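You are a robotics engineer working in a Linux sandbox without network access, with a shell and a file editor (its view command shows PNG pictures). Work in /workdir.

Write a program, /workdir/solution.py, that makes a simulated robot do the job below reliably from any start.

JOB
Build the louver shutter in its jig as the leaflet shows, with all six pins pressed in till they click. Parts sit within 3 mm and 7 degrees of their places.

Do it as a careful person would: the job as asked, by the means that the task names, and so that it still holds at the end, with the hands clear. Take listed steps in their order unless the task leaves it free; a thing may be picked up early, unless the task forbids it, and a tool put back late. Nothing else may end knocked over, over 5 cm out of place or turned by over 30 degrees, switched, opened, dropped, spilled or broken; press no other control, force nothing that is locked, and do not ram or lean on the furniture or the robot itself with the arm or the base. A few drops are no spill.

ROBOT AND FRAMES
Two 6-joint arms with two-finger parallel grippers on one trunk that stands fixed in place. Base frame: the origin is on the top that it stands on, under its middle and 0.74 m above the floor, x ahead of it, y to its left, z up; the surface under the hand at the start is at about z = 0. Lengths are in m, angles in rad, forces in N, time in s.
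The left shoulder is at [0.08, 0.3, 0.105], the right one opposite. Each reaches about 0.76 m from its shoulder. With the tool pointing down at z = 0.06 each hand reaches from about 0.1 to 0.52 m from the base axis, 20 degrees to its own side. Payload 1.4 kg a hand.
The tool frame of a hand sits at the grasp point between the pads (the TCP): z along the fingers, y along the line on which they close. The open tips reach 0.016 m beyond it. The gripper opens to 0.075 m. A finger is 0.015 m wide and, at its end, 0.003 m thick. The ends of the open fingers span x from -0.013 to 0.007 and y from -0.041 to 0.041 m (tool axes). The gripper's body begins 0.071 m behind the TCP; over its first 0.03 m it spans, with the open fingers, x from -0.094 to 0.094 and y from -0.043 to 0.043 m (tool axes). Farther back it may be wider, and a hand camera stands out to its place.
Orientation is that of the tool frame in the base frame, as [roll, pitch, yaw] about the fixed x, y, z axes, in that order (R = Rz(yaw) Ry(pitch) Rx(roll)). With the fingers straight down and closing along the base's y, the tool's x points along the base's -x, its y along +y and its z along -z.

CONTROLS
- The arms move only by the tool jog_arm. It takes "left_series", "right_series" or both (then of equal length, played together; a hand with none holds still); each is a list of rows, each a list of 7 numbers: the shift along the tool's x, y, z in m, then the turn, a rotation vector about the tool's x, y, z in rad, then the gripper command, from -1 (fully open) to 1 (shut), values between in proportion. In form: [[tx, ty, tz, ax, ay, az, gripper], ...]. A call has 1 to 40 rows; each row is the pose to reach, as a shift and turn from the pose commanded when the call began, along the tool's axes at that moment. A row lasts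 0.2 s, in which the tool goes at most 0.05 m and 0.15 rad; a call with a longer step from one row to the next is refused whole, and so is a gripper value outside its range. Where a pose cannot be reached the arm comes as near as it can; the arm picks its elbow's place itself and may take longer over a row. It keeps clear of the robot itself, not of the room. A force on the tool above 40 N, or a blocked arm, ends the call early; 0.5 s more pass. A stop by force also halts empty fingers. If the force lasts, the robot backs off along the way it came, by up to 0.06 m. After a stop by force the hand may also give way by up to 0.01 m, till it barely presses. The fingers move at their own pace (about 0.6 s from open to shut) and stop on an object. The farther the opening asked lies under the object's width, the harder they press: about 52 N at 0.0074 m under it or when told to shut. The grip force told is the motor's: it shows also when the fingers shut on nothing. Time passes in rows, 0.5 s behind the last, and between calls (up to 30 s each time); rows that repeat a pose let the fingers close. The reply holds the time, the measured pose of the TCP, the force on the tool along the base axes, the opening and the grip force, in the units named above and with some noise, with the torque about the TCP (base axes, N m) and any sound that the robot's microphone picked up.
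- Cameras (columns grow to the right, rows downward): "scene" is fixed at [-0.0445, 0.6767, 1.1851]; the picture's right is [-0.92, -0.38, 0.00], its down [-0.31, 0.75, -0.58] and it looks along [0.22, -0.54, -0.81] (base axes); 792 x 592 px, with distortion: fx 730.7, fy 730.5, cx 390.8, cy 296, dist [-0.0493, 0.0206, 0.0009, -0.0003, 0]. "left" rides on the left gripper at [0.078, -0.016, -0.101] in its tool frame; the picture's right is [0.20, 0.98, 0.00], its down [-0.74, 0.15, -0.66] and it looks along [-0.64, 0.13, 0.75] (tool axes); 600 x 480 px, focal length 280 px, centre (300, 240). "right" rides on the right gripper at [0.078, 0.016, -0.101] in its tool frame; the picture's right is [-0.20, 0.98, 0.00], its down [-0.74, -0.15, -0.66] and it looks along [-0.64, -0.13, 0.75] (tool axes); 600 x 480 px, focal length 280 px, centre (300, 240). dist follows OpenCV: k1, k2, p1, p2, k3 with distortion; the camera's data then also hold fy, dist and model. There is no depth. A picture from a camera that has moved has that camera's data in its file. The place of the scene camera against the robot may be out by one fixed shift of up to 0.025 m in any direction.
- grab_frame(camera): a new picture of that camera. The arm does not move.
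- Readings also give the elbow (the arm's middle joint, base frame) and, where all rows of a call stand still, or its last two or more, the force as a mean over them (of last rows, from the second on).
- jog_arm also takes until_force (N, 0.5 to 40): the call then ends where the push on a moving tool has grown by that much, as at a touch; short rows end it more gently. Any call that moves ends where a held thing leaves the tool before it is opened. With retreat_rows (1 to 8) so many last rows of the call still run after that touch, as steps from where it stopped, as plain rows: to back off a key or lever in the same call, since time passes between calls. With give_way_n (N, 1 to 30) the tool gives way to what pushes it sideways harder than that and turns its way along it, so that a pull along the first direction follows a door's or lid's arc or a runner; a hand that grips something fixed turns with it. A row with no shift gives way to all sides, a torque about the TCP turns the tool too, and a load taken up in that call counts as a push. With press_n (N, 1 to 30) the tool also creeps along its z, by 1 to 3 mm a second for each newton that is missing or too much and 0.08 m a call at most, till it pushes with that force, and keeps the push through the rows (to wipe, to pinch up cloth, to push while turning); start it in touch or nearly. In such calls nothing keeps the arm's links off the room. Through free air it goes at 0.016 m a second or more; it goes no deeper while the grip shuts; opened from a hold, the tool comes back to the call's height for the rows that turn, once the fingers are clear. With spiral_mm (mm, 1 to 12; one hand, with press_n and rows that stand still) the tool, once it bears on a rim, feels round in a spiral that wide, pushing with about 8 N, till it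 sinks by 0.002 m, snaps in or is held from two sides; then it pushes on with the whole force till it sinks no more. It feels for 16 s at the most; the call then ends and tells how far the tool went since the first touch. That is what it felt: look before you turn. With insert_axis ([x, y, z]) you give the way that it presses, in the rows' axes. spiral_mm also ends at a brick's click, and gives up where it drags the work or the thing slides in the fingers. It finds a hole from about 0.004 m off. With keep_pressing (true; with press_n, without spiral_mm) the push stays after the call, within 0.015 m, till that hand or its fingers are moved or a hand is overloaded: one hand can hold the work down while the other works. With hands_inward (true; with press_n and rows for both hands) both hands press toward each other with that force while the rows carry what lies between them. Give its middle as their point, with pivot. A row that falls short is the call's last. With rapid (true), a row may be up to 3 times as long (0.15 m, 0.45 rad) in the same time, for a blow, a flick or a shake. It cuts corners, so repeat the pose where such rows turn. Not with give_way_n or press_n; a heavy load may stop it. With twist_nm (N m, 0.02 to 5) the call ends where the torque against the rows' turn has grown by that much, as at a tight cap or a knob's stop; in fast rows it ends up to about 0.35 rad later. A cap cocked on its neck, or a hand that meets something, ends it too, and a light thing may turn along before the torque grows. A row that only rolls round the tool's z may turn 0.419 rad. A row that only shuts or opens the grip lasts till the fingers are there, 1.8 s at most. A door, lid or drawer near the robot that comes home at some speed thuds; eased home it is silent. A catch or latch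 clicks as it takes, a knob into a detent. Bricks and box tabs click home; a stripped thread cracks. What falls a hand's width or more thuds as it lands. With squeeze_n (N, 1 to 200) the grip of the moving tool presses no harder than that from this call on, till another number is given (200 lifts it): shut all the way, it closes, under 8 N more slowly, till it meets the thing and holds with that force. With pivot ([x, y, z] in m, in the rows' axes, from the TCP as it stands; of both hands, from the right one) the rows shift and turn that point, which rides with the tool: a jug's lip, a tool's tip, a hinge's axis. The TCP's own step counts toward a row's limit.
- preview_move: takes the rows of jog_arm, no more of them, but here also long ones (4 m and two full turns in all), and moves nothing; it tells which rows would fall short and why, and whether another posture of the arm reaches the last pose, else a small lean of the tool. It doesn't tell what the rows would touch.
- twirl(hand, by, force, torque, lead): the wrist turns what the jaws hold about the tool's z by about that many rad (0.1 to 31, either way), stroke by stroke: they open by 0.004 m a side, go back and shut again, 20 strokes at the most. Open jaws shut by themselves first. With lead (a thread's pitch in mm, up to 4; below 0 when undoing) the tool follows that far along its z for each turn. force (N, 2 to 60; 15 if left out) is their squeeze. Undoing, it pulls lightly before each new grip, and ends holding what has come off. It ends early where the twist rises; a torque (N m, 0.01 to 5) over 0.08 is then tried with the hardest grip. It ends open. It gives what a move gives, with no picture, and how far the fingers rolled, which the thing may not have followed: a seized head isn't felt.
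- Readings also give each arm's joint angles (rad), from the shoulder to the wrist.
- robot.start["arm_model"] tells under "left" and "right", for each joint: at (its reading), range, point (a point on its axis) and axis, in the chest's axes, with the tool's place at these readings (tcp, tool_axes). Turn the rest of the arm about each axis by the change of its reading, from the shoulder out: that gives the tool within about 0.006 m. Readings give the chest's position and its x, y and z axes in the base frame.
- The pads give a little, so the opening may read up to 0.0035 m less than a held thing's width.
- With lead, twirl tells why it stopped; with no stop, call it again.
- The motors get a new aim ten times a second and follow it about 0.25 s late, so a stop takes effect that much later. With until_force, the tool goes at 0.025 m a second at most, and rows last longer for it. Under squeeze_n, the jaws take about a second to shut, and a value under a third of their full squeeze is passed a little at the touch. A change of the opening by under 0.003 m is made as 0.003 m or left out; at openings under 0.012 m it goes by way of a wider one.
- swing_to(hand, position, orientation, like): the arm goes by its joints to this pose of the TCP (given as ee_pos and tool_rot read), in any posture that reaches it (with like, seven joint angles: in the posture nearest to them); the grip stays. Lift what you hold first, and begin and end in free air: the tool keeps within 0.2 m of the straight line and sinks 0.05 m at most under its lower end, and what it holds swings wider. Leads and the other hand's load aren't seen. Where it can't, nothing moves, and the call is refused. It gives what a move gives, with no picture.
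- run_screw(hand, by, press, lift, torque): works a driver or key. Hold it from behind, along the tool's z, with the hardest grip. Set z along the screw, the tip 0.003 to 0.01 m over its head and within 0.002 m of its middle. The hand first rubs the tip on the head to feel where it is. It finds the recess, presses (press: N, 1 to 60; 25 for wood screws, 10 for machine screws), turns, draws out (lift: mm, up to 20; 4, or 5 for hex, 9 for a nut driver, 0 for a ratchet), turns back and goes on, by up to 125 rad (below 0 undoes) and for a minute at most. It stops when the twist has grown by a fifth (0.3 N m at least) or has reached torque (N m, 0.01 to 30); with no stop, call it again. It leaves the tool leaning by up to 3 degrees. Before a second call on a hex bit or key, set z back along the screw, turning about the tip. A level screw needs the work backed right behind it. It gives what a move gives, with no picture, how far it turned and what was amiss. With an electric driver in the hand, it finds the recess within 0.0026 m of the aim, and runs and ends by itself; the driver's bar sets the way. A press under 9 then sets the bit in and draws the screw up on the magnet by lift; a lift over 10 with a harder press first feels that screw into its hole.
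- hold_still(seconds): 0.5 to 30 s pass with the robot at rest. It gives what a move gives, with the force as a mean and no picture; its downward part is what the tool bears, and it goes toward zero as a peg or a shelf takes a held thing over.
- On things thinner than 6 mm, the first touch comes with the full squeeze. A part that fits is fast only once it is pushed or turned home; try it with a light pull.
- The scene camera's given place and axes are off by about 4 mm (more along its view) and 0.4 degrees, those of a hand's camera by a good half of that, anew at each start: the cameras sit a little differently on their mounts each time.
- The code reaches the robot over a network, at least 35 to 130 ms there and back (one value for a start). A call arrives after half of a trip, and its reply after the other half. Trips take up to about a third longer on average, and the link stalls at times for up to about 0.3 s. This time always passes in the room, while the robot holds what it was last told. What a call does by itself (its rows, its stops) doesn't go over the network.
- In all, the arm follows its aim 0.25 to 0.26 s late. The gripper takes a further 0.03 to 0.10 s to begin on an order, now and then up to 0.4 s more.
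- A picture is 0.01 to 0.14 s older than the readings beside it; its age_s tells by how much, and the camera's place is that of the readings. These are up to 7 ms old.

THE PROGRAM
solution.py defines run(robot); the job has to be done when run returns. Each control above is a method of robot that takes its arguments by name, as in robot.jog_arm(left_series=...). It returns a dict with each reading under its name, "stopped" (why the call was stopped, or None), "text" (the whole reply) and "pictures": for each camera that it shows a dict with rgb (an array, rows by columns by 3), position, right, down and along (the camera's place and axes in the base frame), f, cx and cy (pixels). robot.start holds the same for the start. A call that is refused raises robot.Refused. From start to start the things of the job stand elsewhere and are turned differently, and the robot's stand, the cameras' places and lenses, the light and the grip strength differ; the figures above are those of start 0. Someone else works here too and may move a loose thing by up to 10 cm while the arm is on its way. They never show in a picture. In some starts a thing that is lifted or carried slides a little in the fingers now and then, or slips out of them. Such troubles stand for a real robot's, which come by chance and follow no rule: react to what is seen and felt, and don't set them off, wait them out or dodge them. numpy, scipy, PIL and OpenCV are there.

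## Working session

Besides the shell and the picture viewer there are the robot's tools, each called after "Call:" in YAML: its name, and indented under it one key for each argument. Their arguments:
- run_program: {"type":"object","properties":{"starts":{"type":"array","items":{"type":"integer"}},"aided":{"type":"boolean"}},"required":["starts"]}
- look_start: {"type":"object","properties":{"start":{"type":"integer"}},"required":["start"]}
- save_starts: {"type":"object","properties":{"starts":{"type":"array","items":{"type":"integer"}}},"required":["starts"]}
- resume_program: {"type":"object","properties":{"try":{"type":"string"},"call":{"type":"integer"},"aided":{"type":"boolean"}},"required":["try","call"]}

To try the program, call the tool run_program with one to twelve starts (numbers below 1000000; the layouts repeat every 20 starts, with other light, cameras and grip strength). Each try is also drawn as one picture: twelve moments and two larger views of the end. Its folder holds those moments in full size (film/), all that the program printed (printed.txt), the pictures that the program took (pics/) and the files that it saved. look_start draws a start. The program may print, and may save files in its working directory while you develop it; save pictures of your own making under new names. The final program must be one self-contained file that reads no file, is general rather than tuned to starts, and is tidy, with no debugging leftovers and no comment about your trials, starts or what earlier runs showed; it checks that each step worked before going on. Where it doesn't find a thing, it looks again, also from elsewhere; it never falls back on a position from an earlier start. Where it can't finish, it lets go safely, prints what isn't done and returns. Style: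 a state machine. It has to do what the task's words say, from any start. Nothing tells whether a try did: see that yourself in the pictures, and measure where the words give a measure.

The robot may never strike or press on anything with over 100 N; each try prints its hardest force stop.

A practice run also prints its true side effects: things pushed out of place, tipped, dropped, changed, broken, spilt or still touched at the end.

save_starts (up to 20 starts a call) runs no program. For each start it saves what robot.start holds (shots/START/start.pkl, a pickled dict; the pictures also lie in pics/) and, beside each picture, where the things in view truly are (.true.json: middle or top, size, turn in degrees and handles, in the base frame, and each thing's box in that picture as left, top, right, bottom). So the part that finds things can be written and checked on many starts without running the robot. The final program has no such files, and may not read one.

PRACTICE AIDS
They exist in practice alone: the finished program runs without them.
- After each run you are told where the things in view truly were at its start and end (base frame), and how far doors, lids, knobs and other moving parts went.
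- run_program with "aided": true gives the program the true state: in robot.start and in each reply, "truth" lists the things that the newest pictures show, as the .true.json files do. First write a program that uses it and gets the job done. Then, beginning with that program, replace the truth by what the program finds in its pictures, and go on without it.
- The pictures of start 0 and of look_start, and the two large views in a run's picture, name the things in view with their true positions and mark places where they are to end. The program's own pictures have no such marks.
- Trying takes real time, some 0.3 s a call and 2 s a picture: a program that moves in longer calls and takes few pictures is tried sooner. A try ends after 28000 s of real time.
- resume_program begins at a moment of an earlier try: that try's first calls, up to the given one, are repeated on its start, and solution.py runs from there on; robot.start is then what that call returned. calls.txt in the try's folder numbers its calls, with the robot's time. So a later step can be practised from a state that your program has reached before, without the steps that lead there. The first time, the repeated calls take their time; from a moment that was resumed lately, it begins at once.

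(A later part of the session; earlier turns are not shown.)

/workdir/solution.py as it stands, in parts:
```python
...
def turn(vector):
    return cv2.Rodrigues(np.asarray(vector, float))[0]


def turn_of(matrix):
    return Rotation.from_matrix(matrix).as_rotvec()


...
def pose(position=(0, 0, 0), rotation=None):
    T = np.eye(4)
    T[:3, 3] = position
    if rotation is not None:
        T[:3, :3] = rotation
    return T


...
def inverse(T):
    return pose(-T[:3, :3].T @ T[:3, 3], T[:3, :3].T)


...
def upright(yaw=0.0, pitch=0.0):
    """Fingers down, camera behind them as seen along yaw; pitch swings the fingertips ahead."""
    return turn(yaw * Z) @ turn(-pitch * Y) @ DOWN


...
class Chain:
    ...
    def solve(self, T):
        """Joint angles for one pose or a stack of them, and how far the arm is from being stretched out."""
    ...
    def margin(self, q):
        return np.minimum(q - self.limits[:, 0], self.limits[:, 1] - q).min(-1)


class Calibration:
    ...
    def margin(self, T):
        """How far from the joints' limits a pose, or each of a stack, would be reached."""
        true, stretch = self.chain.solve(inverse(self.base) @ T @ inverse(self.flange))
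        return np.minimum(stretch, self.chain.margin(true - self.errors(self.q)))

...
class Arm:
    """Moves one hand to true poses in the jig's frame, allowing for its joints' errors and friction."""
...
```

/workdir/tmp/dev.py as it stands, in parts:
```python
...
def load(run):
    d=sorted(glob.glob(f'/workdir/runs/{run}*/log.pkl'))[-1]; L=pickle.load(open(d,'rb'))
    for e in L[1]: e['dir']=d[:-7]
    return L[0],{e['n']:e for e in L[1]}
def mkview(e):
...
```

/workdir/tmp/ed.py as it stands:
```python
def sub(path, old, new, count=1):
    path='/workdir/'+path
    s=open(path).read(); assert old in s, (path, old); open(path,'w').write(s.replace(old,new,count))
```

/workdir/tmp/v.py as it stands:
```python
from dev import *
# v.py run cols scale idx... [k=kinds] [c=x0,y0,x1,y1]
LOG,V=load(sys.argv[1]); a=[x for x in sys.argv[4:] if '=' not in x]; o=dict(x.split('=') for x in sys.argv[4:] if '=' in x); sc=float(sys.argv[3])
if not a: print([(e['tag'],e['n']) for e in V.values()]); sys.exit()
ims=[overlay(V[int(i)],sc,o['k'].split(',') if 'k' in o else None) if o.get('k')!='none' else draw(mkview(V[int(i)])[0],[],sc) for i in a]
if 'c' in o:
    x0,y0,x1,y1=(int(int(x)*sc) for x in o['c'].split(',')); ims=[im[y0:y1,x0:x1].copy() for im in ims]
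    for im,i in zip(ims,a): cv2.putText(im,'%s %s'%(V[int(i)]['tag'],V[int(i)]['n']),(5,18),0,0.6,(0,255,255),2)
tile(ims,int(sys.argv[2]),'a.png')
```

Call:
run_program:
  starts: [0,6,10,3]

```text
start 0: the program ran to its end; ended at 102 s after 52 calls; force stops 0; side effects: none; picture: runs/015_start0/film.png
truly, at the start (base frame, m): louver slat middle [0.284, 0.195, 0.028], turned -90.0 degrees; louver slat middle [0.284, 0.235, 0.028], turned -90.0 degrees; louver slat middle [0.284, 0.275, 0.028], turned -90.0 degrees; louver slat middle [0.284, 0.315, 0.028], turned -90.0 degrees; louver slat middle [0.284, 0.355, 0.028], turned -90.0 degrees; louver slat middle [0.284, -0.305, 0.028], turned -90.0 degrees; louver slat middle [0.284, -0.345, 0.028], turned -90.0 degrees; louver slat middle [0.284, -0.385, 0.028], turned -90.0 degrees; louver slat middle [0.284, -0.425, 0.028], turned -90.0 degrees; louver slat middle [0.284, -0.465, 0.028], turned -90.0 degrees; middle rail middle [0.446, 0.265, 0.035], turned 0.0 degrees; cover strip middle [0.431, -0.055, 0.028], turned -90.0 degrees; cover strip middle [0.495, -0.055, 0.028], turned -90.0 degrees; strip pin middle [0.298, -0.28, 0.02], turned -4.0 degrees; strip pin middle [0.368, -0.274, 0.02], turned 157.0 degrees; strip pin middle [0.228, -0.536, 0.007], turned -112.0 degrees
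truly, at the end (base frame, m): louver slat middle [0.284, 0.195, 0.028], turned -90.0 degrees; louver slat middle [0.284, 0.235, 0.028], turned -90.0 degrees; louver slat middle [0.284, 0.275, 0.028], turned -90.0 degrees; louver slat middle [0.284, 0.315, 0.028], turned -90.0 degrees; louver slat middle [0.284, 0.355, 0.028], turned -90.0 degrees; louver slat middle [0.284, -0.305, 0.028], turned -90.0 degrees; louver slat middle [0.284, -0.345, 0.028], turned -90.0 degrees; louver slat middle [0.284, -0.385, 0.028], turned -90.0 degrees; louver slat middle [0.284, -0.465, 0.028], turned -90.0 degrees; middle rail middle [0.446, 0.265, 0.035], turned 0.0 degrees; cover strip middle [0.2, -0.054, 0.045], turned -90.0 degrees; cover strip middle [0.497, -0.053, 0.028], turned -90.0 degrees; strip pin middle [0.299, -0.278, 0.02], turned 76.0 degrees; strip pin middle [0.368, -0.273, 0.02], turned 76.0 degrees; strip pin middle [0.228, -0.536, 0.007], turned -112.0 degrees; leaflet middle [0.626, -0.055, 0.133], turned -90.0 degrees
trouble: a strip is not where it was

start 6: the program ran to its end; ended at 242 s after 112 calls; force stops 0; side effects: none; picture: runs/015_start6/film.png
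truly, at the start (base frame, m): louver slat middle [0.284, 0.345, 0.028], turned -90.0 degrees; louver slat middle [0.284, 0.385, 0.028], turned -90.0 degrees; louver slat middle [0.284, 0.425, 0.028], turned -90.0 degrees; louver slat middle [0.284, 0.465, 0.028], turned -90.0 degrees; louver slat middle [0.284, 0.505, 0.028], turned -90.0 degrees; louver slat middle [0.284, -0.155, 0.028], turned -90.0 degrees; louver slat middle [0.284, -0.195, 0.028], turned -90.0 degrees; louver slat middle [0.284, -0.235, 0.028], turned -90.0 degrees; louver slat middle [0.284, -0.275, 0.028], turned -90.0 degrees; louver slat middle [0.284, -0.315, 0.028], turned -90.0 degrees; middle rail middle [0.446, 0.415, 0.035], turned 0.0 degrees; cover strip middle [0.431, 0.095, 0.028], turned -90.0 degrees; cover strip middle [0.495, 0.095, 0.028], turned -90.0 degrees; strip pin middle [0.421, -0.395, 0.007], turned 153.0 degrees; strip pin middle [0.511, -0.316, 0.019], turned 173.0 degrees; strip pin middle [0.358, -0.349, 0.019], turned 154.0 degrees
truly, at the end (base frame, m): louver slat middle [0.284, 0.345, 0.028], turned -90.0 degrees; louver slat middle [0.284, 0.385, 0.028], turned -90.0 degrees; louver slat middle [0.284, 0.425, 0.028], turned -90.0 degrees; louver slat middle [0.284, 0.465, 0.028], turned -90.0 degrees; louver slat middle [0.284, 0.505, 0.028], turned -90.0 degrees; louver slat middle [0.284, -0.155, 0.028], turned -90.0 degrees; louver slat middle [0.284, -0.195, 0.028], turned -90.0 degrees; louver slat middle [0.284, -0.235, 0.028], turned -90.0 degrees; louver slat middle [0.284, -0.275, 0.028], turned -90.0 degrees; louver slat middle [0.284, -0.315, 0.028], turned -90.0 degrees; middle rail middle [0.446, 0.415, 0.035], turned 0.0 degrees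; cover strip middle [0.2, 0.096, 0.045], turned -90.0 degrees; cover strip middle [0.368, 0.094, 0.045], turned -90.0 degrees; strip pin middle [0.421, -0.395, 0.007], turned 153.0 degrees; strip pin middle [0.511, -0.316, 0.019], turned 173.0 degrees; strip pin middle [0.388, -0.303, 0.02], turned 152.0 degrees
trouble: no free way
trouble: no free way
trouble: no free way
trouble: no free way

start 10: the program ran to its end; ended at 64 s after 34 calls; force stops 0; side effects: none; picture: runs/015_start10/film.png
truly, at the start (base frame, m): louver slat middle [0.284, 0.295, 0.028], turned -90.0 degrees; louver slat middle [0.284, 0.335, 0.028], turned -90.0 degrees; louver slat middle [0.284, 0.375, 0.028], turned -90.0 degrees; louver slat middle [0.284, 0.415, 0.028], turned -90.0 degrees; louver slat middle [0.284, 0.455, 0.028], turned -90.0 degrees; louver slat middle [0.284, -0.205, 0.028], turned -90.0 degrees; louver slat middle [0.284, -0.245, 0.028], turned -90.0 degrees; louver slat middle [0.284, -0.285, 0.028], turned -90.0 degrees; louver slat middle [0.284, -0.325, 0.028], turned -90.0 degrees; louver slat middle [0.284, -0.365, 0.028], turned -90.0 degrees; middle rail middle [0.446, 0.365, 0.035], turned 0.0 degrees; cover strip middle [0.431, 0.045, 0.028], turned -90.0 degrees; cover strip middle [0.495, 0.045, 0.028], turned -90.0 degrees; strip pin middle [0.395, -0.369, 0.02], turned -166.0 degrees; strip pin middle [0.285, -0.411, 0.007], turned 111.0 degrees; strip pin middle [0.389, -0.227, 0.02], turned -137.0 degrees
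truly, at the end (base frame, m): louver slat middle [0.284, 0.295, 0.028], turned -90.0 degrees; louver slat middle [0.284, 0.335, 0.028], turned -90.0 degrees; louver slat middle [0.284, 0.375, 0.028], turned -90.0 degrees; louver slat middle [0.284, 0.415, 0.028], turned -90.0 degrees; louver slat middle [0.284, 0.455, 0.028], turned -90.0 degrees; louver slat middle [0.284, -0.205, 0.028], turned -90.0 degrees; louver slat middle [0.284, -0.245, 0.028], turned -90.0 degrees; louver slat middle [0.284, -0.285, 0.028], turned -90.0 degrees; louver slat middle [0.284, -0.325, 0.028], turned -90.0 degrees; louver slat middle [0.284, -0.365, 0.028], turned -90.0 degrees; middle rail middle [0.446, 0.365, 0.035], turned 0.0 degrees; cover strip middle [0.433, 0.043, 0.028], turned -90.0 degrees; cover strip middle [0.495, 0.045, 0.028], turned -90.0 degrees; strip pin middle [0.393, -0.368, 0.02], turned 161.0 degrees; strip pin middle [0.285, -0.411, 0.007], turned 111.0 degrees; strip pin middle [0.387, -0.227, 0.02], turned -174.0 degrees
trouble: a strip is not where it was

start 3: the program ran to its end; ended at 329 s after 137 calls; force stops 0; side effects: lv pin2 is still touched; picture: runs/015_start3/film.png
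truly, at the start (base frame, m): louver slat middle [0.284, 0.295, 0.028], turned -90.0 degrees; louver slat middle [0.284, 0.335, 0.028], turned -90.0 degrees; louver slat middle [0.284, 0.375, 0.028], turned -90.0 degrees; louver slat middle [0.284, 0.415, 0.028], turned -90.0 degrees; louver slat middle [0.284, 0.455, 0.028], turned -90.0 degrees; louver slat middle [0.284, -0.205, 0.028], turned -90.0 degrees; louver slat middle [0.284, -0.245, 0.028], turned -90.0 degrees; louver slat middle [0.284, -0.285, 0.028], turned -90.0 degrees; louver slat middle [0.284, -0.325, 0.028], turned -90.0 degrees; louver slat middle [0.284, -0.365, 0.028], turned -90.0 degrees; middle rail middle [0.446, 0.365, 0.035], turned 0.0 degrees; cover strip middle [0.431, 0.045, 0.028], turned -90.0 degrees; cover strip middle [0.495, 0.045, 0.028], turned -90.0 degrees; strip pin middle [0.195, -0.165, 0.02], turned 167.0 degrees; strip pin middle [0.518, -0.392, 0.02], turned 148.0 degrees; strip pin middle [0.509, -0.364, 0.02], turned -22.0 degrees
truly, at the end (base frame, m): louver slat middle [0.284, 0.295, 0.028], turned -90.0 degrees; louver slat middle [0.284, 0.335, 0.028], turned -90.0 degrees; louver slat middle [0.284, 0.375, 0.028], turned -90.0 degrees; louver slat middle [0.284, 0.415, 0.028], turned -90.0 degrees; louver slat middle [0.284, 0.455, 0.028], turned -90.0 degrees; louver slat middle [0.284, -0.205, 0.028], turned -90.0 degrees; louver slat middle [0.284, -0.245, 0.028], turned -90.0 degrees; louver slat middle [0.284, -0.285, 0.028], turned -90.0 degrees; louver slat middle [0.284, -0.325, 0.028], turned -90.0 degrees; louver slat middle [0.284, -0.365, 0.028], turned -90.0 degrees; middle rail middle [0.446, 0.365, 0.035], turned 0.0 degrees; cover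 strip middle [0.2, 0.044, 0.045], turned -90.0 degrees; cover strip middle [0.369, 0.044, 0.045], turned -90.0 degrees; strip pin middle [0.195, -0.163, 0.02], turned 78.0 degrees; strip pin middle [0.519, -0.391, 0.02], turned 50.0 degrees; strip pin middle [0.241, 0.187, 0.101], turned -22.0 degrees
trouble: the pin does not enter its hole
trouble: the pin does not enter its hole
trouble: the pin does not enter its hole
trouble: the pin does not enter its hole
```

```bash
cd /workdir/runs; cat 015_start10/log.txt | cut -c1-170; tail -14 015_start0/log.txt | cut -c1-170
```

```text
0 FIND_JIG t=0 cpu=0  
0 CALIBRATE t=0 cpu=3  
2    l calibrate orient ok 372 0.98 [-0.7 -0.5 -0.4 -0.1 0.2 0.0]
4    l calibrate orient ok 551 0.98 [-4.6 3.3 -0.5 0.2 0.1 0.2]
6    l calibrate orient ok 454 0.96 [-0.1 1.7 0.1 0.1 -0.0 0.2]
8    l calibrate orient ok 368 0.92 [0.8 0.6 -0.5 0.1 -0.0 0.1]
10    l calibrate orient ok 426 0.91 [-0.1 -0.4 -0.2 0.2 -0.0 -0.1]
12    l calibrate orient ok 221 0.95 [0.4 0.7 0.1 0.0 -0.1 0.1]
15    r calibrate orient ok 386 0.93 [-0.1 1.2 -0.3 0.0 0.1 0.1]
17    r calibrate orient ok 666 0.94 [-5.8 -2.2 -0.8 -0.2 0.1 -0.2]
19    r calibrate orient ok 487 0.97 [-0.2 -1.2 -0.2 -0.2 0.0 -0.1]
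21    r calibrate orient ok 300 0.92 [1.0 -0.6 -0.3 -0.1 -0.1 -0.1]
23    r calibrate orient ok 499 0.93 [-0.3 0.6 -0.1 -0.2 -0.0 0.1]
25    r calibrate orient ok 299 0.97 [0.4 -0.7 0.1 0.0 -0.1 -0.2]
26 CHOOSE t=43 cpu=4  
26 FETCH t=43 cpu=4 strip 1 
26   plan left sides 0.28 [147.0 0.0 27.4] [-0.00 -0.20 -0.98]
28    l sight<pick_up<fetch orient ok 227 0.95 [0.3 1.4 -0.7 0.1 0.0 0.2]
28       strip at [146.9 0.4 27.8] ok 133 0.99 [-0.1 0.4 0.4 0.0 -0.3 -0.0]
29    l settle<pick_up<fetch miss [-0.8 0.8 -0.2 0.1 0.0 0.0] F [1.0 -1.6 0.3] 0.0459
30    l settle<pick_up<fetch miss [0.1 0.0 -0.1 -0.1 0.1 -0.1] F [-3.6 2.2 -1.4] 0.0459
31    l sight<pick_up<fetch orient ok 181 0.95 [0.2 0.7 -0.3 0.0 0.1 0.1]
31       strip at [147.1 0.6 27.7] ok 134 1.00 [0.2 0.2 -0.1 -0.0 0.0 0.0]
32    l pick_up<fetch miss [-0.6 0.4 -0.3 0.2 0.1 0.0] F [-2.3 2.2 -0.9] 0.0459
34    TEXT ['stopped in row 7 (left hand): the held thing left the tool; the commanded pose is now the measured one']
34 RECOVER t=64 cpu=4 strip 1 a strip is not where it was
42 CHOOSE t=78 cpu=4 strip 1 
42 FETCH t=78 cpu=4 strip 2 
42   plan right sides 0.72 [211.0 0.0 27.4] [0.00 0.39 -0.92]
44    r sight<pick_up<fetch orient ok 204 0.72 [-1.0 -0.4 -0.9 -0.1 0.1 0.1]
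44       strip at [211.9 -1.4 28.0] ok 93 0.74 [0.9 -1.4 0.6 -0.0 -0.4 -0.1]
45    r settle<pick_up<fetch miss [-1.3 -0.3 -3.0 -0.1 0.4 -0.0] F [-1.1 0.6 -1.6] 0.0462
46    r settle<pick_up<fetch miss [0.8 0.1 1.6 0.2 -0.2 0.1] F [-4.7 -1.3 -0.9] 0.0462
47    r settle<pick_up<fetch miss [1.7 1.5 1.8 0.3 -0.3 0.1] F [-6.0 -2.9 -1.3] 0.0462
48    r settle<pick_up<fetch miss [-0.2 -0.1 0.0 0.0 0.0 -0.1] F [0.2 -0.3 -0.3] 0.0462
49    r sight<pick_up<fetch orient ok 222 0.86 [-1.2 1.0 -1.7 -0.0 0.3 0.1]
49       strip at [210.1 -1.1 26.9] ok 120 0.99 [-1.8 0.3 -1.1 -0.0 0.2 0.1]
50    r pick_up<fetch miss [-0.6 -0.5 -0.9 -0.1 0.1 -0.0] F [-3.2 -1.3 -1.2] 0.0462
52    TEXT ['stopped in row 5 (right hand): the held thing left the tool; the commanded pose is now the measured one']
52 RECOVER t=102 cpu=5 strip 2 a strip is not where it was
```

```bash
cd /workdir/runs; sed -n '/SEARCH/,$p' 015_start3/log.txt | cut -c1-150 | head -90
```

```text
66 SEARCH t=134 cpu=5 pin 1 
69    r search orient ok 238 0.84 [1.0 0.7 -0.2 0.1 -0.2 0.0]
71    r search orient ok 351 0.92 [0.3 -0.3 -0.4 0.0 -0.1 -0.1]
73    r search orient ok 224 0.92 [0.6 0.2 -0.1 -0.0 -0.1 0.1]
75    r search orient ok 186 0.93 [-0.5 -1.8 -0.0 -0.1 0.0 -0.2]
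75 CHOOSE t=157 cpu=8 pin 1 
75 FETCH t=157 cpu=8 pin 1 
75   plan right shank 0.45 [222.8 -406.8 19.5] [0.30 -0.12 -0.95]
77    r sight<pick_up<fetch orient ok 126 0.91 [0.2 1.5 -0.2 0.0 0.0 0.2]
77       pin at [223.2 -407.2 19.5] ok 53 0.88 [0.4 -0.4 -0.0 0.4 1.2 -0.5]
78    r settle<pick_up<fetch miss [0.3 0.4 1.3 -0.1 -0.1 0.3] F [-2.1 -0.4 -0.4] 0.0137
79    r settle<pick_up<fetch miss [-1.0 0.2 -1.9 0.0 0.3 0.0] F [-2.5 1.2 -2.2] 0.0137
80    r settle<pick_up<fetch miss [-2.1 -0.6 -1.1 0.0 0.3 0.0] F [2.8 0.0 0.0] 0.0137
81    r settle<pick_up<fetch miss [1.5 -1.2 2.0 0.1 -0.5 -0.1] F [-5.8 0.8 -1.3] 0.0137
82    r sight<pick_up<fetch orient ok 120 0.90 [-0.4 0.3 -0.2 -0.0 0.1 0.1]
82       pin at [223.1 -407.0 19.5] ok 54 0.89 [-0.1 0.2 -0.0 0.4 0.8 0.2]
83    r pick_up<fetch miss [-0.6 -0.5 -0.6 -0.1 0.1 -0.2] F [-2.0 0.3 -1.3] 0.0137
86    r pick_up<fetch orient ok 117 0.92 [-0.7 1.1 -1.0 0.0 0.2 0.1]
86       pin held ok 56 1.00 [-0.5 0.1 -0.5 0.0 0.5 0.0]
86 ROUTE t=180 cpu=8 pin 1 
86 HAND_OVER t=180 cpu=8 pin 1 
86   plan end 0.82 [56.7 -69.1 114.0] [0.47 -0.70 -0.53]
88    r hand_over<hand_over orient ok 224 0.87 [-0.4 -1.4 -0.5 -0.1 0.2 -0.1]
88       pin held ok 50 0.89 [0.3 0.1 -0.1 -0.0 0.1 -0.0]
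90    l hand_over<hand_over orient ok 243 0.94 [1.3 1.1 0.0 0.0 -0.0 0.3]
90       pin at [56.3 -71.5 108.2] ok 42 0.82 [1.2 0.2 -1.2 -0.0 -0.1 0.0]
91    l settle<hand_over<hand_over<r miss [-1.3 0.6 -1.7 0.0 0.3 -0.0] F [2.1 -1.3 1.6] 0.0241
92    l settle<hand_over<hand_over<r miss [0.6 -0.5 2.0 -0.3 -0.3 -0.1] F [-1.5 1.8 -1.3] 0.0241
93    l settle<hand_over<hand_over<r miss [0.4 0.3 -0.6 0.1 -0.1 -0.0] F [0.9 -2.4 0.0] 0.0241
94       pin at [55.9 -70.8 108.6] ok 47 0.80 [0.1 0.1 -0.9 0.0 -0.1 -0.0]
95    l hand_over<hand_over miss [-0.4 0.9 -1.4 0.3 0.2 0.0] F [-0.9 0.6 -0.5] 0.0241
100 ROUTE t=215 cpu=9 pin 1 
100 FIT t=215 cpu=9 pin 1 
102    l check<approach<pin<fit orient ok 196 0.72 [-0.6 -0.2 -0.5 0.1 0.2 -0.1]
102       pin held FAILED 32 0.70 [0.3 -0.2 0.1 -0.0 -0.4 0.0]
102       pin held ok 37 0.88 [-0.6 -0.1 0.9 -0.0 -5.9 0.0]
103    l settle<approach<pin<fit miss [28.4 -26.8 5.8 -1.6 -3.7 -5.2] F [-1.8 0.6 -3.3] 0.0133
104    l settle<approach<pin<fit miss [28.1 -27.0 6.9 -1.6 -3.9 -4.8] F [-0.1 0.0 0.4] 0.0133
105    l settle<approach<pin<fit miss [27.1 -24.7 4.5 -1.2 -3.3 -4.4] F [-0.8 -0.8 -1.7] 0.0133
106    l settle<approach<pin<fit miss [28.1 -24.9 5.8 -1.6 -3.9 -4.5] F [0.1 -1.2 -1.1] 0.0133
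107    l check<approach<pin<fit orient ok 188 0.70 [0.0 -0.1 0.0 0.0 0.0 -0.0]
107       pin held ok 33 0.79 [-0.2 -0.0 -0.1 0.0 -0.0 -0.0]
109    l push<pin<fit miss [23.7 -23.4 9.9 -1.0 -1.3 -5.4] F [-1.0 1.4 -1.1] 0.0133
110 RECOVER t=248 cpu=9 pin 1 the pin does not enter its hole
110 ROUTE t=248 cpu=9 pin 1 
110 FIT t=248 cpu=9 pin 1 
112    l check<approach<pin<fit orient ok 201 0.74 [-0.1 -0.1 0.0 -0.0 0.0 -0.0]
112       pin held ok 33 0.79 [0.1 0.0 -0.0 -0.0 -0.1 0.0]
113    l settle<approach<pin<fit miss [22.7 -21.9 9.3 -1.1 -1.1 -5.5] F [-1.0 -0.1 -2.4] 0.0133
114    l settle<approach<pin<fit miss [21.0 -21.3 9.1 -1.1 -1.0 -5.5] F [-0.1 0.1 0.2] 0.0133
115    l settle<approach<pin<fit miss [21.2 -19.7 7.8 -0.9 -0.8 -5.4] F [-0.2 0.2 -1.3] 0.0133
116    l settle<approach<pin<fit miss [20.8 -18.5 7.3 -0.8 -0.9 -5.0] F [-0.4 -0.7 0.5] 0.0133
117    l check<approach<pin<fit orient ok 199 0.72 [0.0 0.0 0.1 0.0 -0.0 0.0]
117       pin held ok 35 0.83 [0.1 -0.0 0.1 -0.0 -0.0 0.0]
118    l push<pin<fit miss [20.7 -17.3 12.6 -0.5 -0.3 -4.9] F [-1.0 0.1 0.1] 0.0133
119 RECOVER t=275 cpu=10 pin 1 the pin does not enter its hole
119 ROUTE t=275 cpu=10 pin 1 
119 FIT t=275 cpu=10 pin 1 
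121    l check<approach<pin<fit orient ok 204 0.74 [-0.0 -0.1 0.1 -0.0 0.0 -0.0]
121       pin held ok 39 0.93 [-0.0 0.0 -0.0 -0.0 -0.1 0.0]
122    l settle<approach<pin<fit miss [20.7 -18.5 12.7 -0.7 -0.9 -5.3] F [2.1 0.3 1.5] 0.0133
123    l settle<approach<pin<fit miss [20.8 -16.2 12.0 -0.8 -0.9 -4.2] F [1.1 -1.9 0.7] 0.0133
124    l settle<approach<pin<fit miss [19.9 -16.6 11.2 -0.6 -0.8 -4.1] F [0.4 -0.8 -0.1] 0.0133
125    l settle<approach<pin<fit miss [20.4 -16.4 10.6 -0.5 -0.9 -4.4] F [-0.5 1.0 -1.3] 0.0133
126    l check<approach<pin<fit orient ok 192 0.69 [0.2 0.2 0.1 -0.0 -0.0 0.1]
126       pin held ok 37 0.88 [-0.0 -0.0 -0.0 -0.0 -0.0 0.0]
127    l push<pin<fit miss [22.0 -15.9 13.6 -0.4 -1.6 -3.6] F [0.4 -0.9 0.9] 0.0133
128 RECOVER t=302 cpu=10 pin 1 the pin does not enter its hole
128 ROUTE t=302 cpu=10 pin 1 
128 FIT t=302 cpu=10 pin 1 
130    l check<approach<pin<fit orient ok 201 0.72 [-0.2 -0.3 0.0 -0.0 0.0 -0.1]
130       pin held ok 37 0.88 [-0.0 0.0 0.0 -0.0 -0.1 0.0]
131    l settle<approach<pin<fit miss [20.7 -15.6 11.9 -0.3 -1.5 -3.1] F [-1.2 0.4 -1.9] 0.0133
132    l settle<approach<pin<fit miss [22.1 -14.9 14.6 -0.6 -2.1 -2.5] F [-0.4 0.2 -1.8] 0.0133
133    l settle<approach<pin<fit miss [21.5 -13.7 13.4 -0.3 -2.1 -2.2] F [0.8 -1.1 -0.9] 0.0133
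134    l settle<approach<pin<fit miss [20.7 -13.4 12.4 -0.3 -1.7 -2.4] F [1.4 -0.2 0.6] 0.0133
135    l check<approach<pin<fit orient ok 198 0.75 [0.2 0.3 0.0 0.0 0.0 0.1]
135       pin held ok 39 0.93 [-0.0 -0.0 0.0 0.0 -0.0 -0.0]
136    l push<pin<fit miss [19.8 -12.1 16.9 -0.0 -1.2 -2.1] F [0.7 -0.8 1.1] 0.0133
137 RECOVER t=329 cpu=10 pin 1 the pin does not enter its hole
```

```bash
cd /workdir/tmp; export OMP_NUM_THREADS=1; python v.py 015_start3 3 1.0 82 86 90 94 102 107; python - <<'E'
from dev import *
LOG,V=load('015_start3')
for e in LOG:
    if e[1] in (101,103,104): print(e[4]['text'][:420])
E
sed -n '/SEARCH/,$p' ../runs/015_start6/log.txt | cut -c1-150 | grep -v settle | head -40
```

```text
t: 217.4
left_ee_pos: [0.2316, 0.1909, 0.1034]
left_tool_rot: [3.122, 0.578, 2.463]
left_wrist_force: [1.2, 0.4, 0.8]
left_wrist_torque: [-0.07, -0.08, -0.05]
left_opening: 0.0133
left_grasp_force: 49.5
left_joint angles: [0.546, -0.665, 0.0, 2.412, 0.817, 1.517, -0.112]
left_elbow: [-0.0622, 0.374, 0.3131]
left hand out of reach, approached as far as the arm can: row 10 (row 10: the arm would meet the robot's body; 
t: 223.1
left_ee_pos: [0.2272, 0.1939, 0.0893]
left_tool_rot: [3.133, 0.449, 2.482]
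left_wrist_force: [-1.8, 0.6, -3.3]
left_wrist_torque: [0.0, 0.0, 0.01]
left_opening: 0.0133
left_grasp_force: 50.3
left_joint angles: [0.557, -0.552, 0.0, 2.382, 0.864, 1.536, -0.091]
left_elbow: [-0.0412, 0.363, 0.3301]
right_ee_pos: [0.2469, -0.4144, 0.1388]
right_tool_rot: [-3.121, 0.143, 2.606]
right_wrist_force: [3.2, -1.4, 1.7]
t: 227.9
left_ee_pos: [0.2269, 0.1938, 0.0904]
left_tool_rot: [3.131, 0.451, 2.489]
left_wrist_force: [-0.1, 0.0, 0.4]
left_wrist_torque: [-0.01, 0.01, 0.01]
left_opening: 0.0133
left_grasp_force: 50.1
left_joint angles: [0.56, -0.555, 0.0, 2.381, 0.867, 1.541, -0.084]
left_elbow: [-0.0409, 0.3629, 0.3291]
right_ee_pos: [0.2467, -0.4144, 0.1387]
right_tool_rot: [-3.121, 0.141, 2.606]
right_wrist_force: [1.8, -0.9, 0.
61 SEARCH t=122 cpu=5 pin 1 
64    r search orient ok 287 0.93 [0.3 -1.7 -0.2 -0.1 -0.1 -0.2]
66    r search orient ok 291 0.89 [0.6 -0.1 -0.3 -0.0 -0.0 -0.1]
68    r search orient ok 221 0.96 [-0.1 1.7 -0.2 0.1 0.1 0.2]
70    r search orient ok 467 0.89 [0.2 0.5 -0.5 0.1 0.0 0.1]
72    r search orient ok 365 0.91 [-0.7 0.3 0.2 -0.1 0.1 0.1]
74    r search orient ok 220 0.92 [-0.3 -0.1 -0.1 0.0 0.1 -0.0]
76    r search orient ok 277 0.93 [0.0 -0.9 -0.0 -0.1 -0.0 -0.1]
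78    r search orient ok 82 0.81 [-0.6 0.9 -0.7 0.0 0.2 0.1]
78 CHOOSE t=158 cpu=10 pin 1 
78 FETCH t=158 cpu=10 pin 1 
78   plan right shank -0.00 [28.6 -437.9 19.3] [-0.04 0.02 -1.00]
80    r sight<pick_up<fetch orient ok 231 0.95 [-0.6 0.8 0.1 -0.0 0.1 0.2]
80       pin at [29.1 -438.1 19.4] ok 58 1.00 [0.5 -0.1 0.1 0.3 0.4 0.9]
82    r sight<pick_up<fetch orient ok 185 0.93 [-0.1 0.0 0.2 0.0 -0.0 -0.0]
82       pin at [29.1 -438.1 19.4] ok 58 0.91 [-0.0 -0.1 0.0 0.2 0.4 0.3]
83    r pick_up<fetch miss [-0.3 -0.5 0.4 -0.1 0.2 -0.1] F [-3.4 1.5 -0.5] 0.0139
86    r pick_up<fetch orient ok 261 0.98 [-0.2 0.3 -0.2 0.0 0.1 0.1]
86       pin held ok 54 0.96 [2.2 0.3 0.4 0.0 0.4 0.0]
86 ROUTE t=174 cpu=10 pin 1 
86 HAND_OVER t=174 cpu=11 pin 1 
86   plan end 0.09 [33.2 -73.3 118.0] [0.74 -0.33 -0.59]
88    r hand_over<hand_over orient ok 359 0.85 [0.2 -1.5 -0.0 -0.1 0.1 -0.1]
88       pin held ok 50 0.91 [0.1 0.0 -0.1 -0.0 0.1 0.0]
90    l hand_over<hand_over orient ok 198 0.88 [0.1 0.1 0.2 -0.0 0.0 0.1]
90       pin at [32.3 -76.5 115.5] ok 38 0.97 [0.6 -1.6 -0.9 -0.2 -0.0 0.0]
95       pin at [32.4 -75.3 115.6] ok 43 0.96 [0.9 -0.7 -0.4 -0.1 -0.0 0.0]
96    l hand_over<hand_over miss [0.0 -0.1 0.7 0.2 -0.2 0.2] F [-1.0 1.5 -0.5] 0.0241
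101 ROUTE t=215 cpu=11 pin 1 
101 FIT t=215 cpu=11 pin 1 
103    l check<approach<pin<fit orient ok 104 0.59 [-0.1 -0.3 -0.0 0.0 0.0 -0.1]
103       frame at [0.2 -0.9 0.0] FAILED 102 0.58 [0.5 0.9 0.0 -0.0 -0.0 0.2]
103       pin held FAILED 30 0.65 [0.9 0.0 0.4 -0.0 0.2 0.0]
103       pin held ok 30 0.83 [-0.3 0.2 1.9 -0.0 -5.4 0.0]
105    l check<approach<pin<fit orient ok 135 0.82 [-0.1 -0.6 0.2 -0.1 -0.1 -0.1]
105       frame at [0.2 -0.9 0.0] FAILED 93 0.59 [0.6 0.3 0.0 -0.0 -0.0 0.2]
105       pin held ok 34 0.89 [0.0 -0.0 0.1 -0.0 -0.0 0.0]
106    l push<pin<fit miss [0.1 0.0 -0.2 0.1 -0.1 -0.1] F [0.3 -0.5 0.6] 0.0135
107    l push<pin<fit miss [-0.1 0.5 2.7 0.1 -0.2 0.1] F [2.0 -0.1 9.4] 0.0135
108    l push<pin<fit miss [-0.1 -0.2 6.9 0.2 -0.4 -0.0] F [1.3 0.2 14.7] 0.0135[ WARN:0@0.266] global loadsave.cpp:275 findDecoder imread_('/workdir/runs/015_start3/pics/083_right.png'): can't open/read file: check file path/integrity
Traceback (most recent call last):
  File "/workdir/tmp/v.py", line 5, in <module>
    ims=[overlay(V[int(i)],sc,o['k'].split(',') if 'k' in o else None) if o.get('k')!='none' else draw(mkview(V[int(i)])[0],[],sc) for i in a]
         ~~~~~~~^^^^^^^^^^^^^^^^^^^^^^^^^^^^^^^^^^^^^^^^^^^^^^^^^^^^^^
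  File "/workdir/tmp/dev.py", line 27, in overlay
    v,S=mkview(e); B=[b for b in S if b.shape is not None and len(b.shape.edges) and (kinds is None or b.kind in kinds)]
        ~~~~~~^^^
  File "/workdir/tmp/dev.py", line 23, in mkview
    rgb=cv2.imread(e['dir']+'pics/%03d_%s.png'%(e['n']+1,e['h']))[:,:,::-1]
        ~~~~~~~~~~~~~~~~~~~~~~~~~~~~~~~~~~~~~~~~~~~~~~~~~~~~~~~~~^^^^^^^^^^
TypeError: 'NoneType' object is not subscriptable
```

```bash
cd /workdir/tmp; export OMP_NUM_THREADS=1; ls ../runs/015_start3/pics | grep png | tr '\n' ' '; python - <<'E'
from dev import *
LOG,V=load('015_start3'); print(list(V))
for e in LOG:
    if e[1] in (101,103): print([l for l in e[4]['text'].split('\n') if 'reach' in l])
LOG,V=load('015_start6')
for e in LOG:
    if e[1]>=108: print(e[1], e[4]['left_ee_pos'], e[4]['left_wrist_force'], e[4]['left_joint angles'], [l for l in e[4]['text'].split('\n') if 'reach' in l])
E
tail -22 ../runs/015_start6/log.txt | cut -c1-150
```

```text
000_left.png 000_right.png 000_scene.png 002_left.png 005_left.png 007_left.png 010_left.png 012_left.png 015_left.png 018_right.png 021_right.png 023_right.png 026_right.png 028_right.png 031_right.png 035_left.png 040_left.png 045_left.png 048_left.png 053_left.png 058_left.png 061_left.png 068_left.png 073_left.png 075_left.png 079_left.png 084_left.png 088_right.png 091_right.png 093_right.png 096_right.png 098_right.png 104_right.png 109_right.png 111_right.png 114_left.png 119_left.png 128_left.png 134_left.png 140_left.png 146_left.png 151_left.png 157_left.png 161_left.png 167_left.png [2, 4, 6, 8, 10, 12, 15, 17, 19, 21, 23, 25, 28, 32, 36, 38, 42, 46, 48, 53, 57, 59, 62, 66, 69, 71, 73, 75, 77, 82, 86, 88, 90, 94, 102, 107, 112, 117, 121, 126, 130, 135]
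["left hand out of reach, approached as far as the arm can: row 10 (row 10: the arm would meet the robot's body; short by 0.003 m and 0.017 rad)"]
[]
108 [0.1994, 0.2634, 0.0715] [1.3, 0.2, 14.7] [0.223, -0.368, 0.0, 2.328, 1.126, 1.548, 0.017] ["left hand out of reach, approached as far as the arm can: row 3 (row 3: the arm would meet the robot's body; short by 0.005 m and 0.035 rad)"]
109 [0.1997, 0.2636, 0.0688] [1.3, -0.8, 1.5] [0.223, -0.363, 0.0, 2.337, 1.115, 1.546, 0.017] []
110 [0.2034, 0.2645, 0.0977] [-2.3, -0.3, -0.9] [0.213, -0.372, 0.0, 2.225, 1.223, 1.548, 0.012] []
112 [0.2475, 0.4068, 0.1461] [-1.8, -1.6, -2.1] [-0.527, -0.171, 0.0, 1.883, 1.292, 1.557, -0.007] []
107    l push<pin<fit miss [-0.1 0.5 2.7 0.1 -0.2 0.1] F [2.0 -0.1 9.4] 0.0135
108    l push<pin<fit miss [-0.1 -0.2 6.9 0.2 -0.4 -0.0] F [1.3 0.2 14.7] 0.0135
110 CHECK t=238 cpu=12 pin 1 
111    l check orient ok 107 0.60 [-0.1 -0.3 -0.1 0.0 0.0 -0.1]
111       pin at [-84.1 170.1 53.0] ok 41 1.00 [-0.2 0.1 1.4 0.1 0.0 0.0]
111   OFF pin 1 [-0.2 -0.1 5.3 0.3 -0.4 -0.0]
111 CHOOSE t=238 cpu=12 pin 1 
111 FETCH t=238 cpu=12 pin 2 
111   plan right shank 0.22 [137.8 -488.1 7.3] [-0.07 -0.14 -0.99]
112 RECOVER t=242 cpu=12 pin 2 no free way
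112 CHOOSE t=242 cpu=12 pin 2 
112 FETCH t=242 cpu=13 pin 2 
112   plan right shank 0.22 [137.8 -488.1 7.3] [-0.07 -0.14 -0.99]
112 RECOVER t=242 cpu=13 pin 2 no free way
112 CHOOSE t=242 cpu=13 pin 2 
112 FETCH t=242 cpu=13 pin 2 
112   plan right shank 0.22 [137.8 -488.1 7.3] [-0.07 -0.14 -0.99]
112 RECOVER t=242 cpu=14 pin 2 no free way
112 CHOOSE t=242 cpu=14 pin 2 
112 FETCH t=242 cpu=14 pin 2 
112   plan right shank 0.22 [137.8 -488.1 7.3] [-0.07 -0.14 -0.99]
112 RECOVER t=242 cpu=14 pin 2 no free way
```

```bash
cd /workdir; cat > dev/t_prev.py <<'E'
import pickle
def run(robot):
    a = Arm(robot, 'left', []); c = a.chain; rg = np.random.default_rng(int(abs(robot.start['left_ee_pos'][0]) * 1e5)); out = []
    while len(out) < 420:
        mast = len(out) % 3 == 2
        R0 = upright(0, rg.uniform(-0.3, 1.6) if rg.random() < 0.4 else rg.uniform(-0.2, 0.8)); R0 = turn(rg.normal(0, 0.4) * X) @ R0 @ turn(rg.uniform(-2, 2) * Z); z = rg.uniform(0.03, 0.2)
        if mast:
            r = rg.uniform(0.2, 0.5); Ts = [pose((0.06, 0.3, z), turn(-b * Z)) @ pose((r, 0, 0), R0) for b in np.arange(0.7, 1.7, 0.028)]
        else:
            b = rg.uniform(-0.5, 0.8); Ts = [pose((0.06, 0.3, z), turn(-b * Z)) @ pose((r, 0, 0), R0) for r in np.arange(0.36, 0.05, -0.008)]
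        q, s = c.solve(np.array(Ts)); ok = np.minimum(s, c.margin(q)) > 0.01
        if not ok[:10].all(): continue
        n = len(ok) if ok.all() else int(np.argmin(ok))
        rows = [[*map(float, M[:3, 3]), *map(float, turn_of(M[:3, :3])), 0.6] for M in (inverse(a.aim) @ T for T in Ts[:n])]
        try: rep = robot.preview_move(left_series=rows)
        except robot.Refused as e: continue
        out.append((mast, np.array(Ts[:n]), q[:n], rep['text']))
        if len(out) < 4: print(rep['text'][:600], [k for k in rep])
    pickle.dump(out, open('prev.pkl', 'wb'))
E
cat src/[a-e]_*.py dev/t_prev.py > solution.py; cd tmp; python - <<'E'
from ed import *
sub('tmp/dev.py',"    for e in L[1]: e['dir']=d[:-7]\n","    fs=sorted([f for f in glob.glob(d[:-7]+'pics/*.png') if not f.split('/')[-1].startswith('000_')],key=lambda f:int(f.split('/')[-1].split('_')[0]))\n    for e,f in zip(L[1][::-1],fs[::-1]): e['file']=f\n")
sub('tmp/dev.py',"e['dir']+'pics/%03d_%s.png'%(e['n']+1,e['h'])","e['file']")
E
export OMP_NUM_THREADS=1; python v.py 015_start3 3 1.0 82 86 90 94 102 107
```

```text
(no output)
```

Call:
run_program:
  starts: [1,2]

```text
start 1: the program ran to its end; ended at 22 s after 420 calls; force stops 0; side effects: none; picture: runs/016_start1/film.png
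truly, at the start (base frame, m): louver slat middle [0.284, 0.295, 0.028], turned -90.0 degrees; louver slat middle [0.284, 0.335, 0.028], turned -90.0 degrees; louver slat middle [0.284, 0.375, 0.028], turned -90.0 degrees; louver slat middle [0.284, 0.415, 0.028], turned -90.0 degrees; louver slat middle [0.284, 0.455, 0.028], turned -90.0 degrees; louver slat middle [0.284, -0.205, 0.028], turned -90.0 degrees; louver slat middle [0.284, -0.245, 0.028], turned -90.0 degrees; louver slat middle [0.284, -0.285, 0.028], turned -90.0 degrees; louver slat middle [0.284, -0.325, 0.028], turned -90.0 degrees; louver slat middle [0.284, -0.365, 0.028], turned -90.0 degrees; middle rail middle [0.446, 0.365, 0.035], turned 0.0 degrees; cover strip middle [0.431, 0.045, 0.028], turned -90.0 degrees; cover strip middle [0.495, 0.045, 0.028], turned -90.0 degrees; strip pin middle [0.319, -0.436, 0.007], turned -118.0 degrees; strip pin middle [0.497, -0.185, 0.02], turned 172.0 degrees; strip pin middle [0.516, -0.378, 0.02], turned -124.0 degrees
truly, at the end (base frame, m): louver slat middle [0.284, 0.295, 0.028], turned -90.0 degrees; louver slat middle [0.284, 0.335, 0.028], turned -90.0 degrees; louver slat middle [0.284, 0.375, 0.028], turned -90.0 degrees; louver slat middle [0.284, 0.415, 0.028], turned -90.0 degrees; louver slat middle [0.284, 0.455, 0.028], turned -90.0 degrees; louver slat middle [0.284, -0.205, 0.028], turned -90.0 degrees; louver slat middle [0.284, -0.245, 0.028], turned -90.0 degrees; louver slat middle [0.284, -0.285, 0.028], turned -90.0 degrees; louver slat middle [0.284, -0.325, 0.028], turned -90.0 degrees; louver slat middle [0.284, -0.365, 0.028], turned -90.0 degrees; middle rail middle [0.446, 0.365, 0.035], turned 0.0 degrees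; cover strip middle [0.431, 0.045, 0.028], turned -90.0 degrees; cover strip middle [0.495, 0.045, 0.028], turned -90.0 degrees; strip pin middle [0.319, -0.436, 0.007], turned -118.0 degrees; strip pin middle [0.497, -0.185, 0.02], turned 172.0 degrees; strip pin middle [0.516, -0.378, 0.02], turned -124.0 degrees
left hand would fall short: row 28, 29, 30, 31, 32, 33, 34 (row 28: the arm would meet the robot's body; short by 0.004 m and 0.0 rad; no clear posture reaches the last pose from here) ['stopped', 'text', 'left hand would fall short', 'pictures']
left hand would fall short: row 20, 21, 22, 23, 24, 25, 26, 27, 28, 29, 30, 31, 32, 33, 34, 35 (row 20: the arm would meet the robot's body; short by 0.009 m and 0.0 rad; no clear posture reaches the last pose from here) ['stopped', 'text', 'left hand would fall short', 'pictures']
left hand would fall short: row 34, 35, 36 (row 34: the arm would meet the robot's body; short by 0.009 m and 0.035 rad; no clear posture reaches the last pose from here) ['stopped', 'text', 'left hand would fall short', 'pictures']

start 2: the program ran to its end; ended at 51 s after 420 calls; force stops 0; side effects: none; picture: runs/016_start2/film.png
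truly, at the start (base frame, m): louver slat middle [0.284, 0.295, 0.028], turned -90.0 degrees; louver slat middle [0.284, 0.335, 0.028], turned -90.0 degrees; louver slat middle [0.284, 0.375, 0.028], turned -90.0 degrees; louver slat middle [0.284, 0.415, 0.028], turned -90.0 degrees; louver slat middle [0.284, 0.455, 0.028], turned -90.0 degrees; louver slat middle [0.284, -0.205, 0.028], turned -90.0 degrees; louver slat middle [0.284, -0.245, 0.028], turned -90.0 degrees; louver slat middle [0.284, -0.285, 0.028], turned -90.0 degrees; louver slat middle [0.284, -0.325, 0.028], turned -90.0 degrees; louver slat middle [0.284, -0.365, 0.028], turned -90.0 degrees; middle rail middle [0.446, 0.365, 0.035], turned 0.0 degrees; cover strip middle [0.431, 0.045, 0.028], turned -90.0 degrees; cover strip middle [0.495, 0.045, 0.028], turned -90.0 degrees; strip pin middle [0.293, -0.169, 0.019], turned 152.0 degrees; strip pin middle [0.392, -0.279, 0.019], turned 155.0 degrees; strip pin middle [0.471, -0.361, 0.019], turned -99.0 degrees
truly, at the end (base frame, m): louver slat middle [0.284, 0.295, 0.028], turned -90.0 degrees; louver slat middle [0.284, 0.335, 0.028], turned -90.0 degrees; louver slat middle [0.284, 0.375, 0.028], turned -90.0 degrees; louver slat middle [0.284, 0.415, 0.028], turned -90.0 degrees; louver slat middle [0.284, 0.455, 0.028], turned -90.0 degrees; louver slat middle [0.284, -0.205, 0.028], turned -90.0 degrees; louver slat middle [0.284, -0.245, 0.028], turned -90.0 degrees; louver slat middle [0.284, -0.285, 0.028], turned -90.0 degrees; louver slat middle [0.284, -0.325, 0.028], turned -90.0 degrees; louver slat middle [0.284, -0.365, 0.028], turned -90.0 degrees; middle rail middle [0.446, 0.365, 0.035], turned 0.0 degrees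; cover strip middle [0.431, 0.045, 0.028], turned -90.0 degrees; cover strip middle [0.495, 0.045, 0.028], turned -90.0 degrees; strip pin middle [0.293, -0.169, 0.019], turned 152.0 degrees; strip pin middle [0.392, -0.279, 0.019], turned 155.0 degrees; strip pin middle [0.471, -0.361, 0.019], turned -99.0 degrees
left hand would fall short: row 28, 29, 30, 31, 32, 33, 34 (row 28: the arm would meet the robot's body; short by 0.004 m and 0.0 rad; no clear posture reaches the last pose from here) ['stopped', 'text', 'left hand would fall short', 'pictures']
left hand would fall short: row 20, 21, 22, 23, 24, 25, 26, 27, 28, 29, 30, 31, 32, 33, 34, 35 (row 20: the arm would meet the robot's body; short by 0.008 m and 0.0 rad; no clear posture reaches the last pose from here) ['stopped', 'text', 'left hand would fall short', 'pictures']
left hand would fall short: row 34, 35, 36 (row 34: the arm would meet the robot's body; short by 0.009 m and 0.035 rad; no clear posture reaches the last pose from here) ['stopped', 'text', 'left hand would fall short', 'pictures']
```

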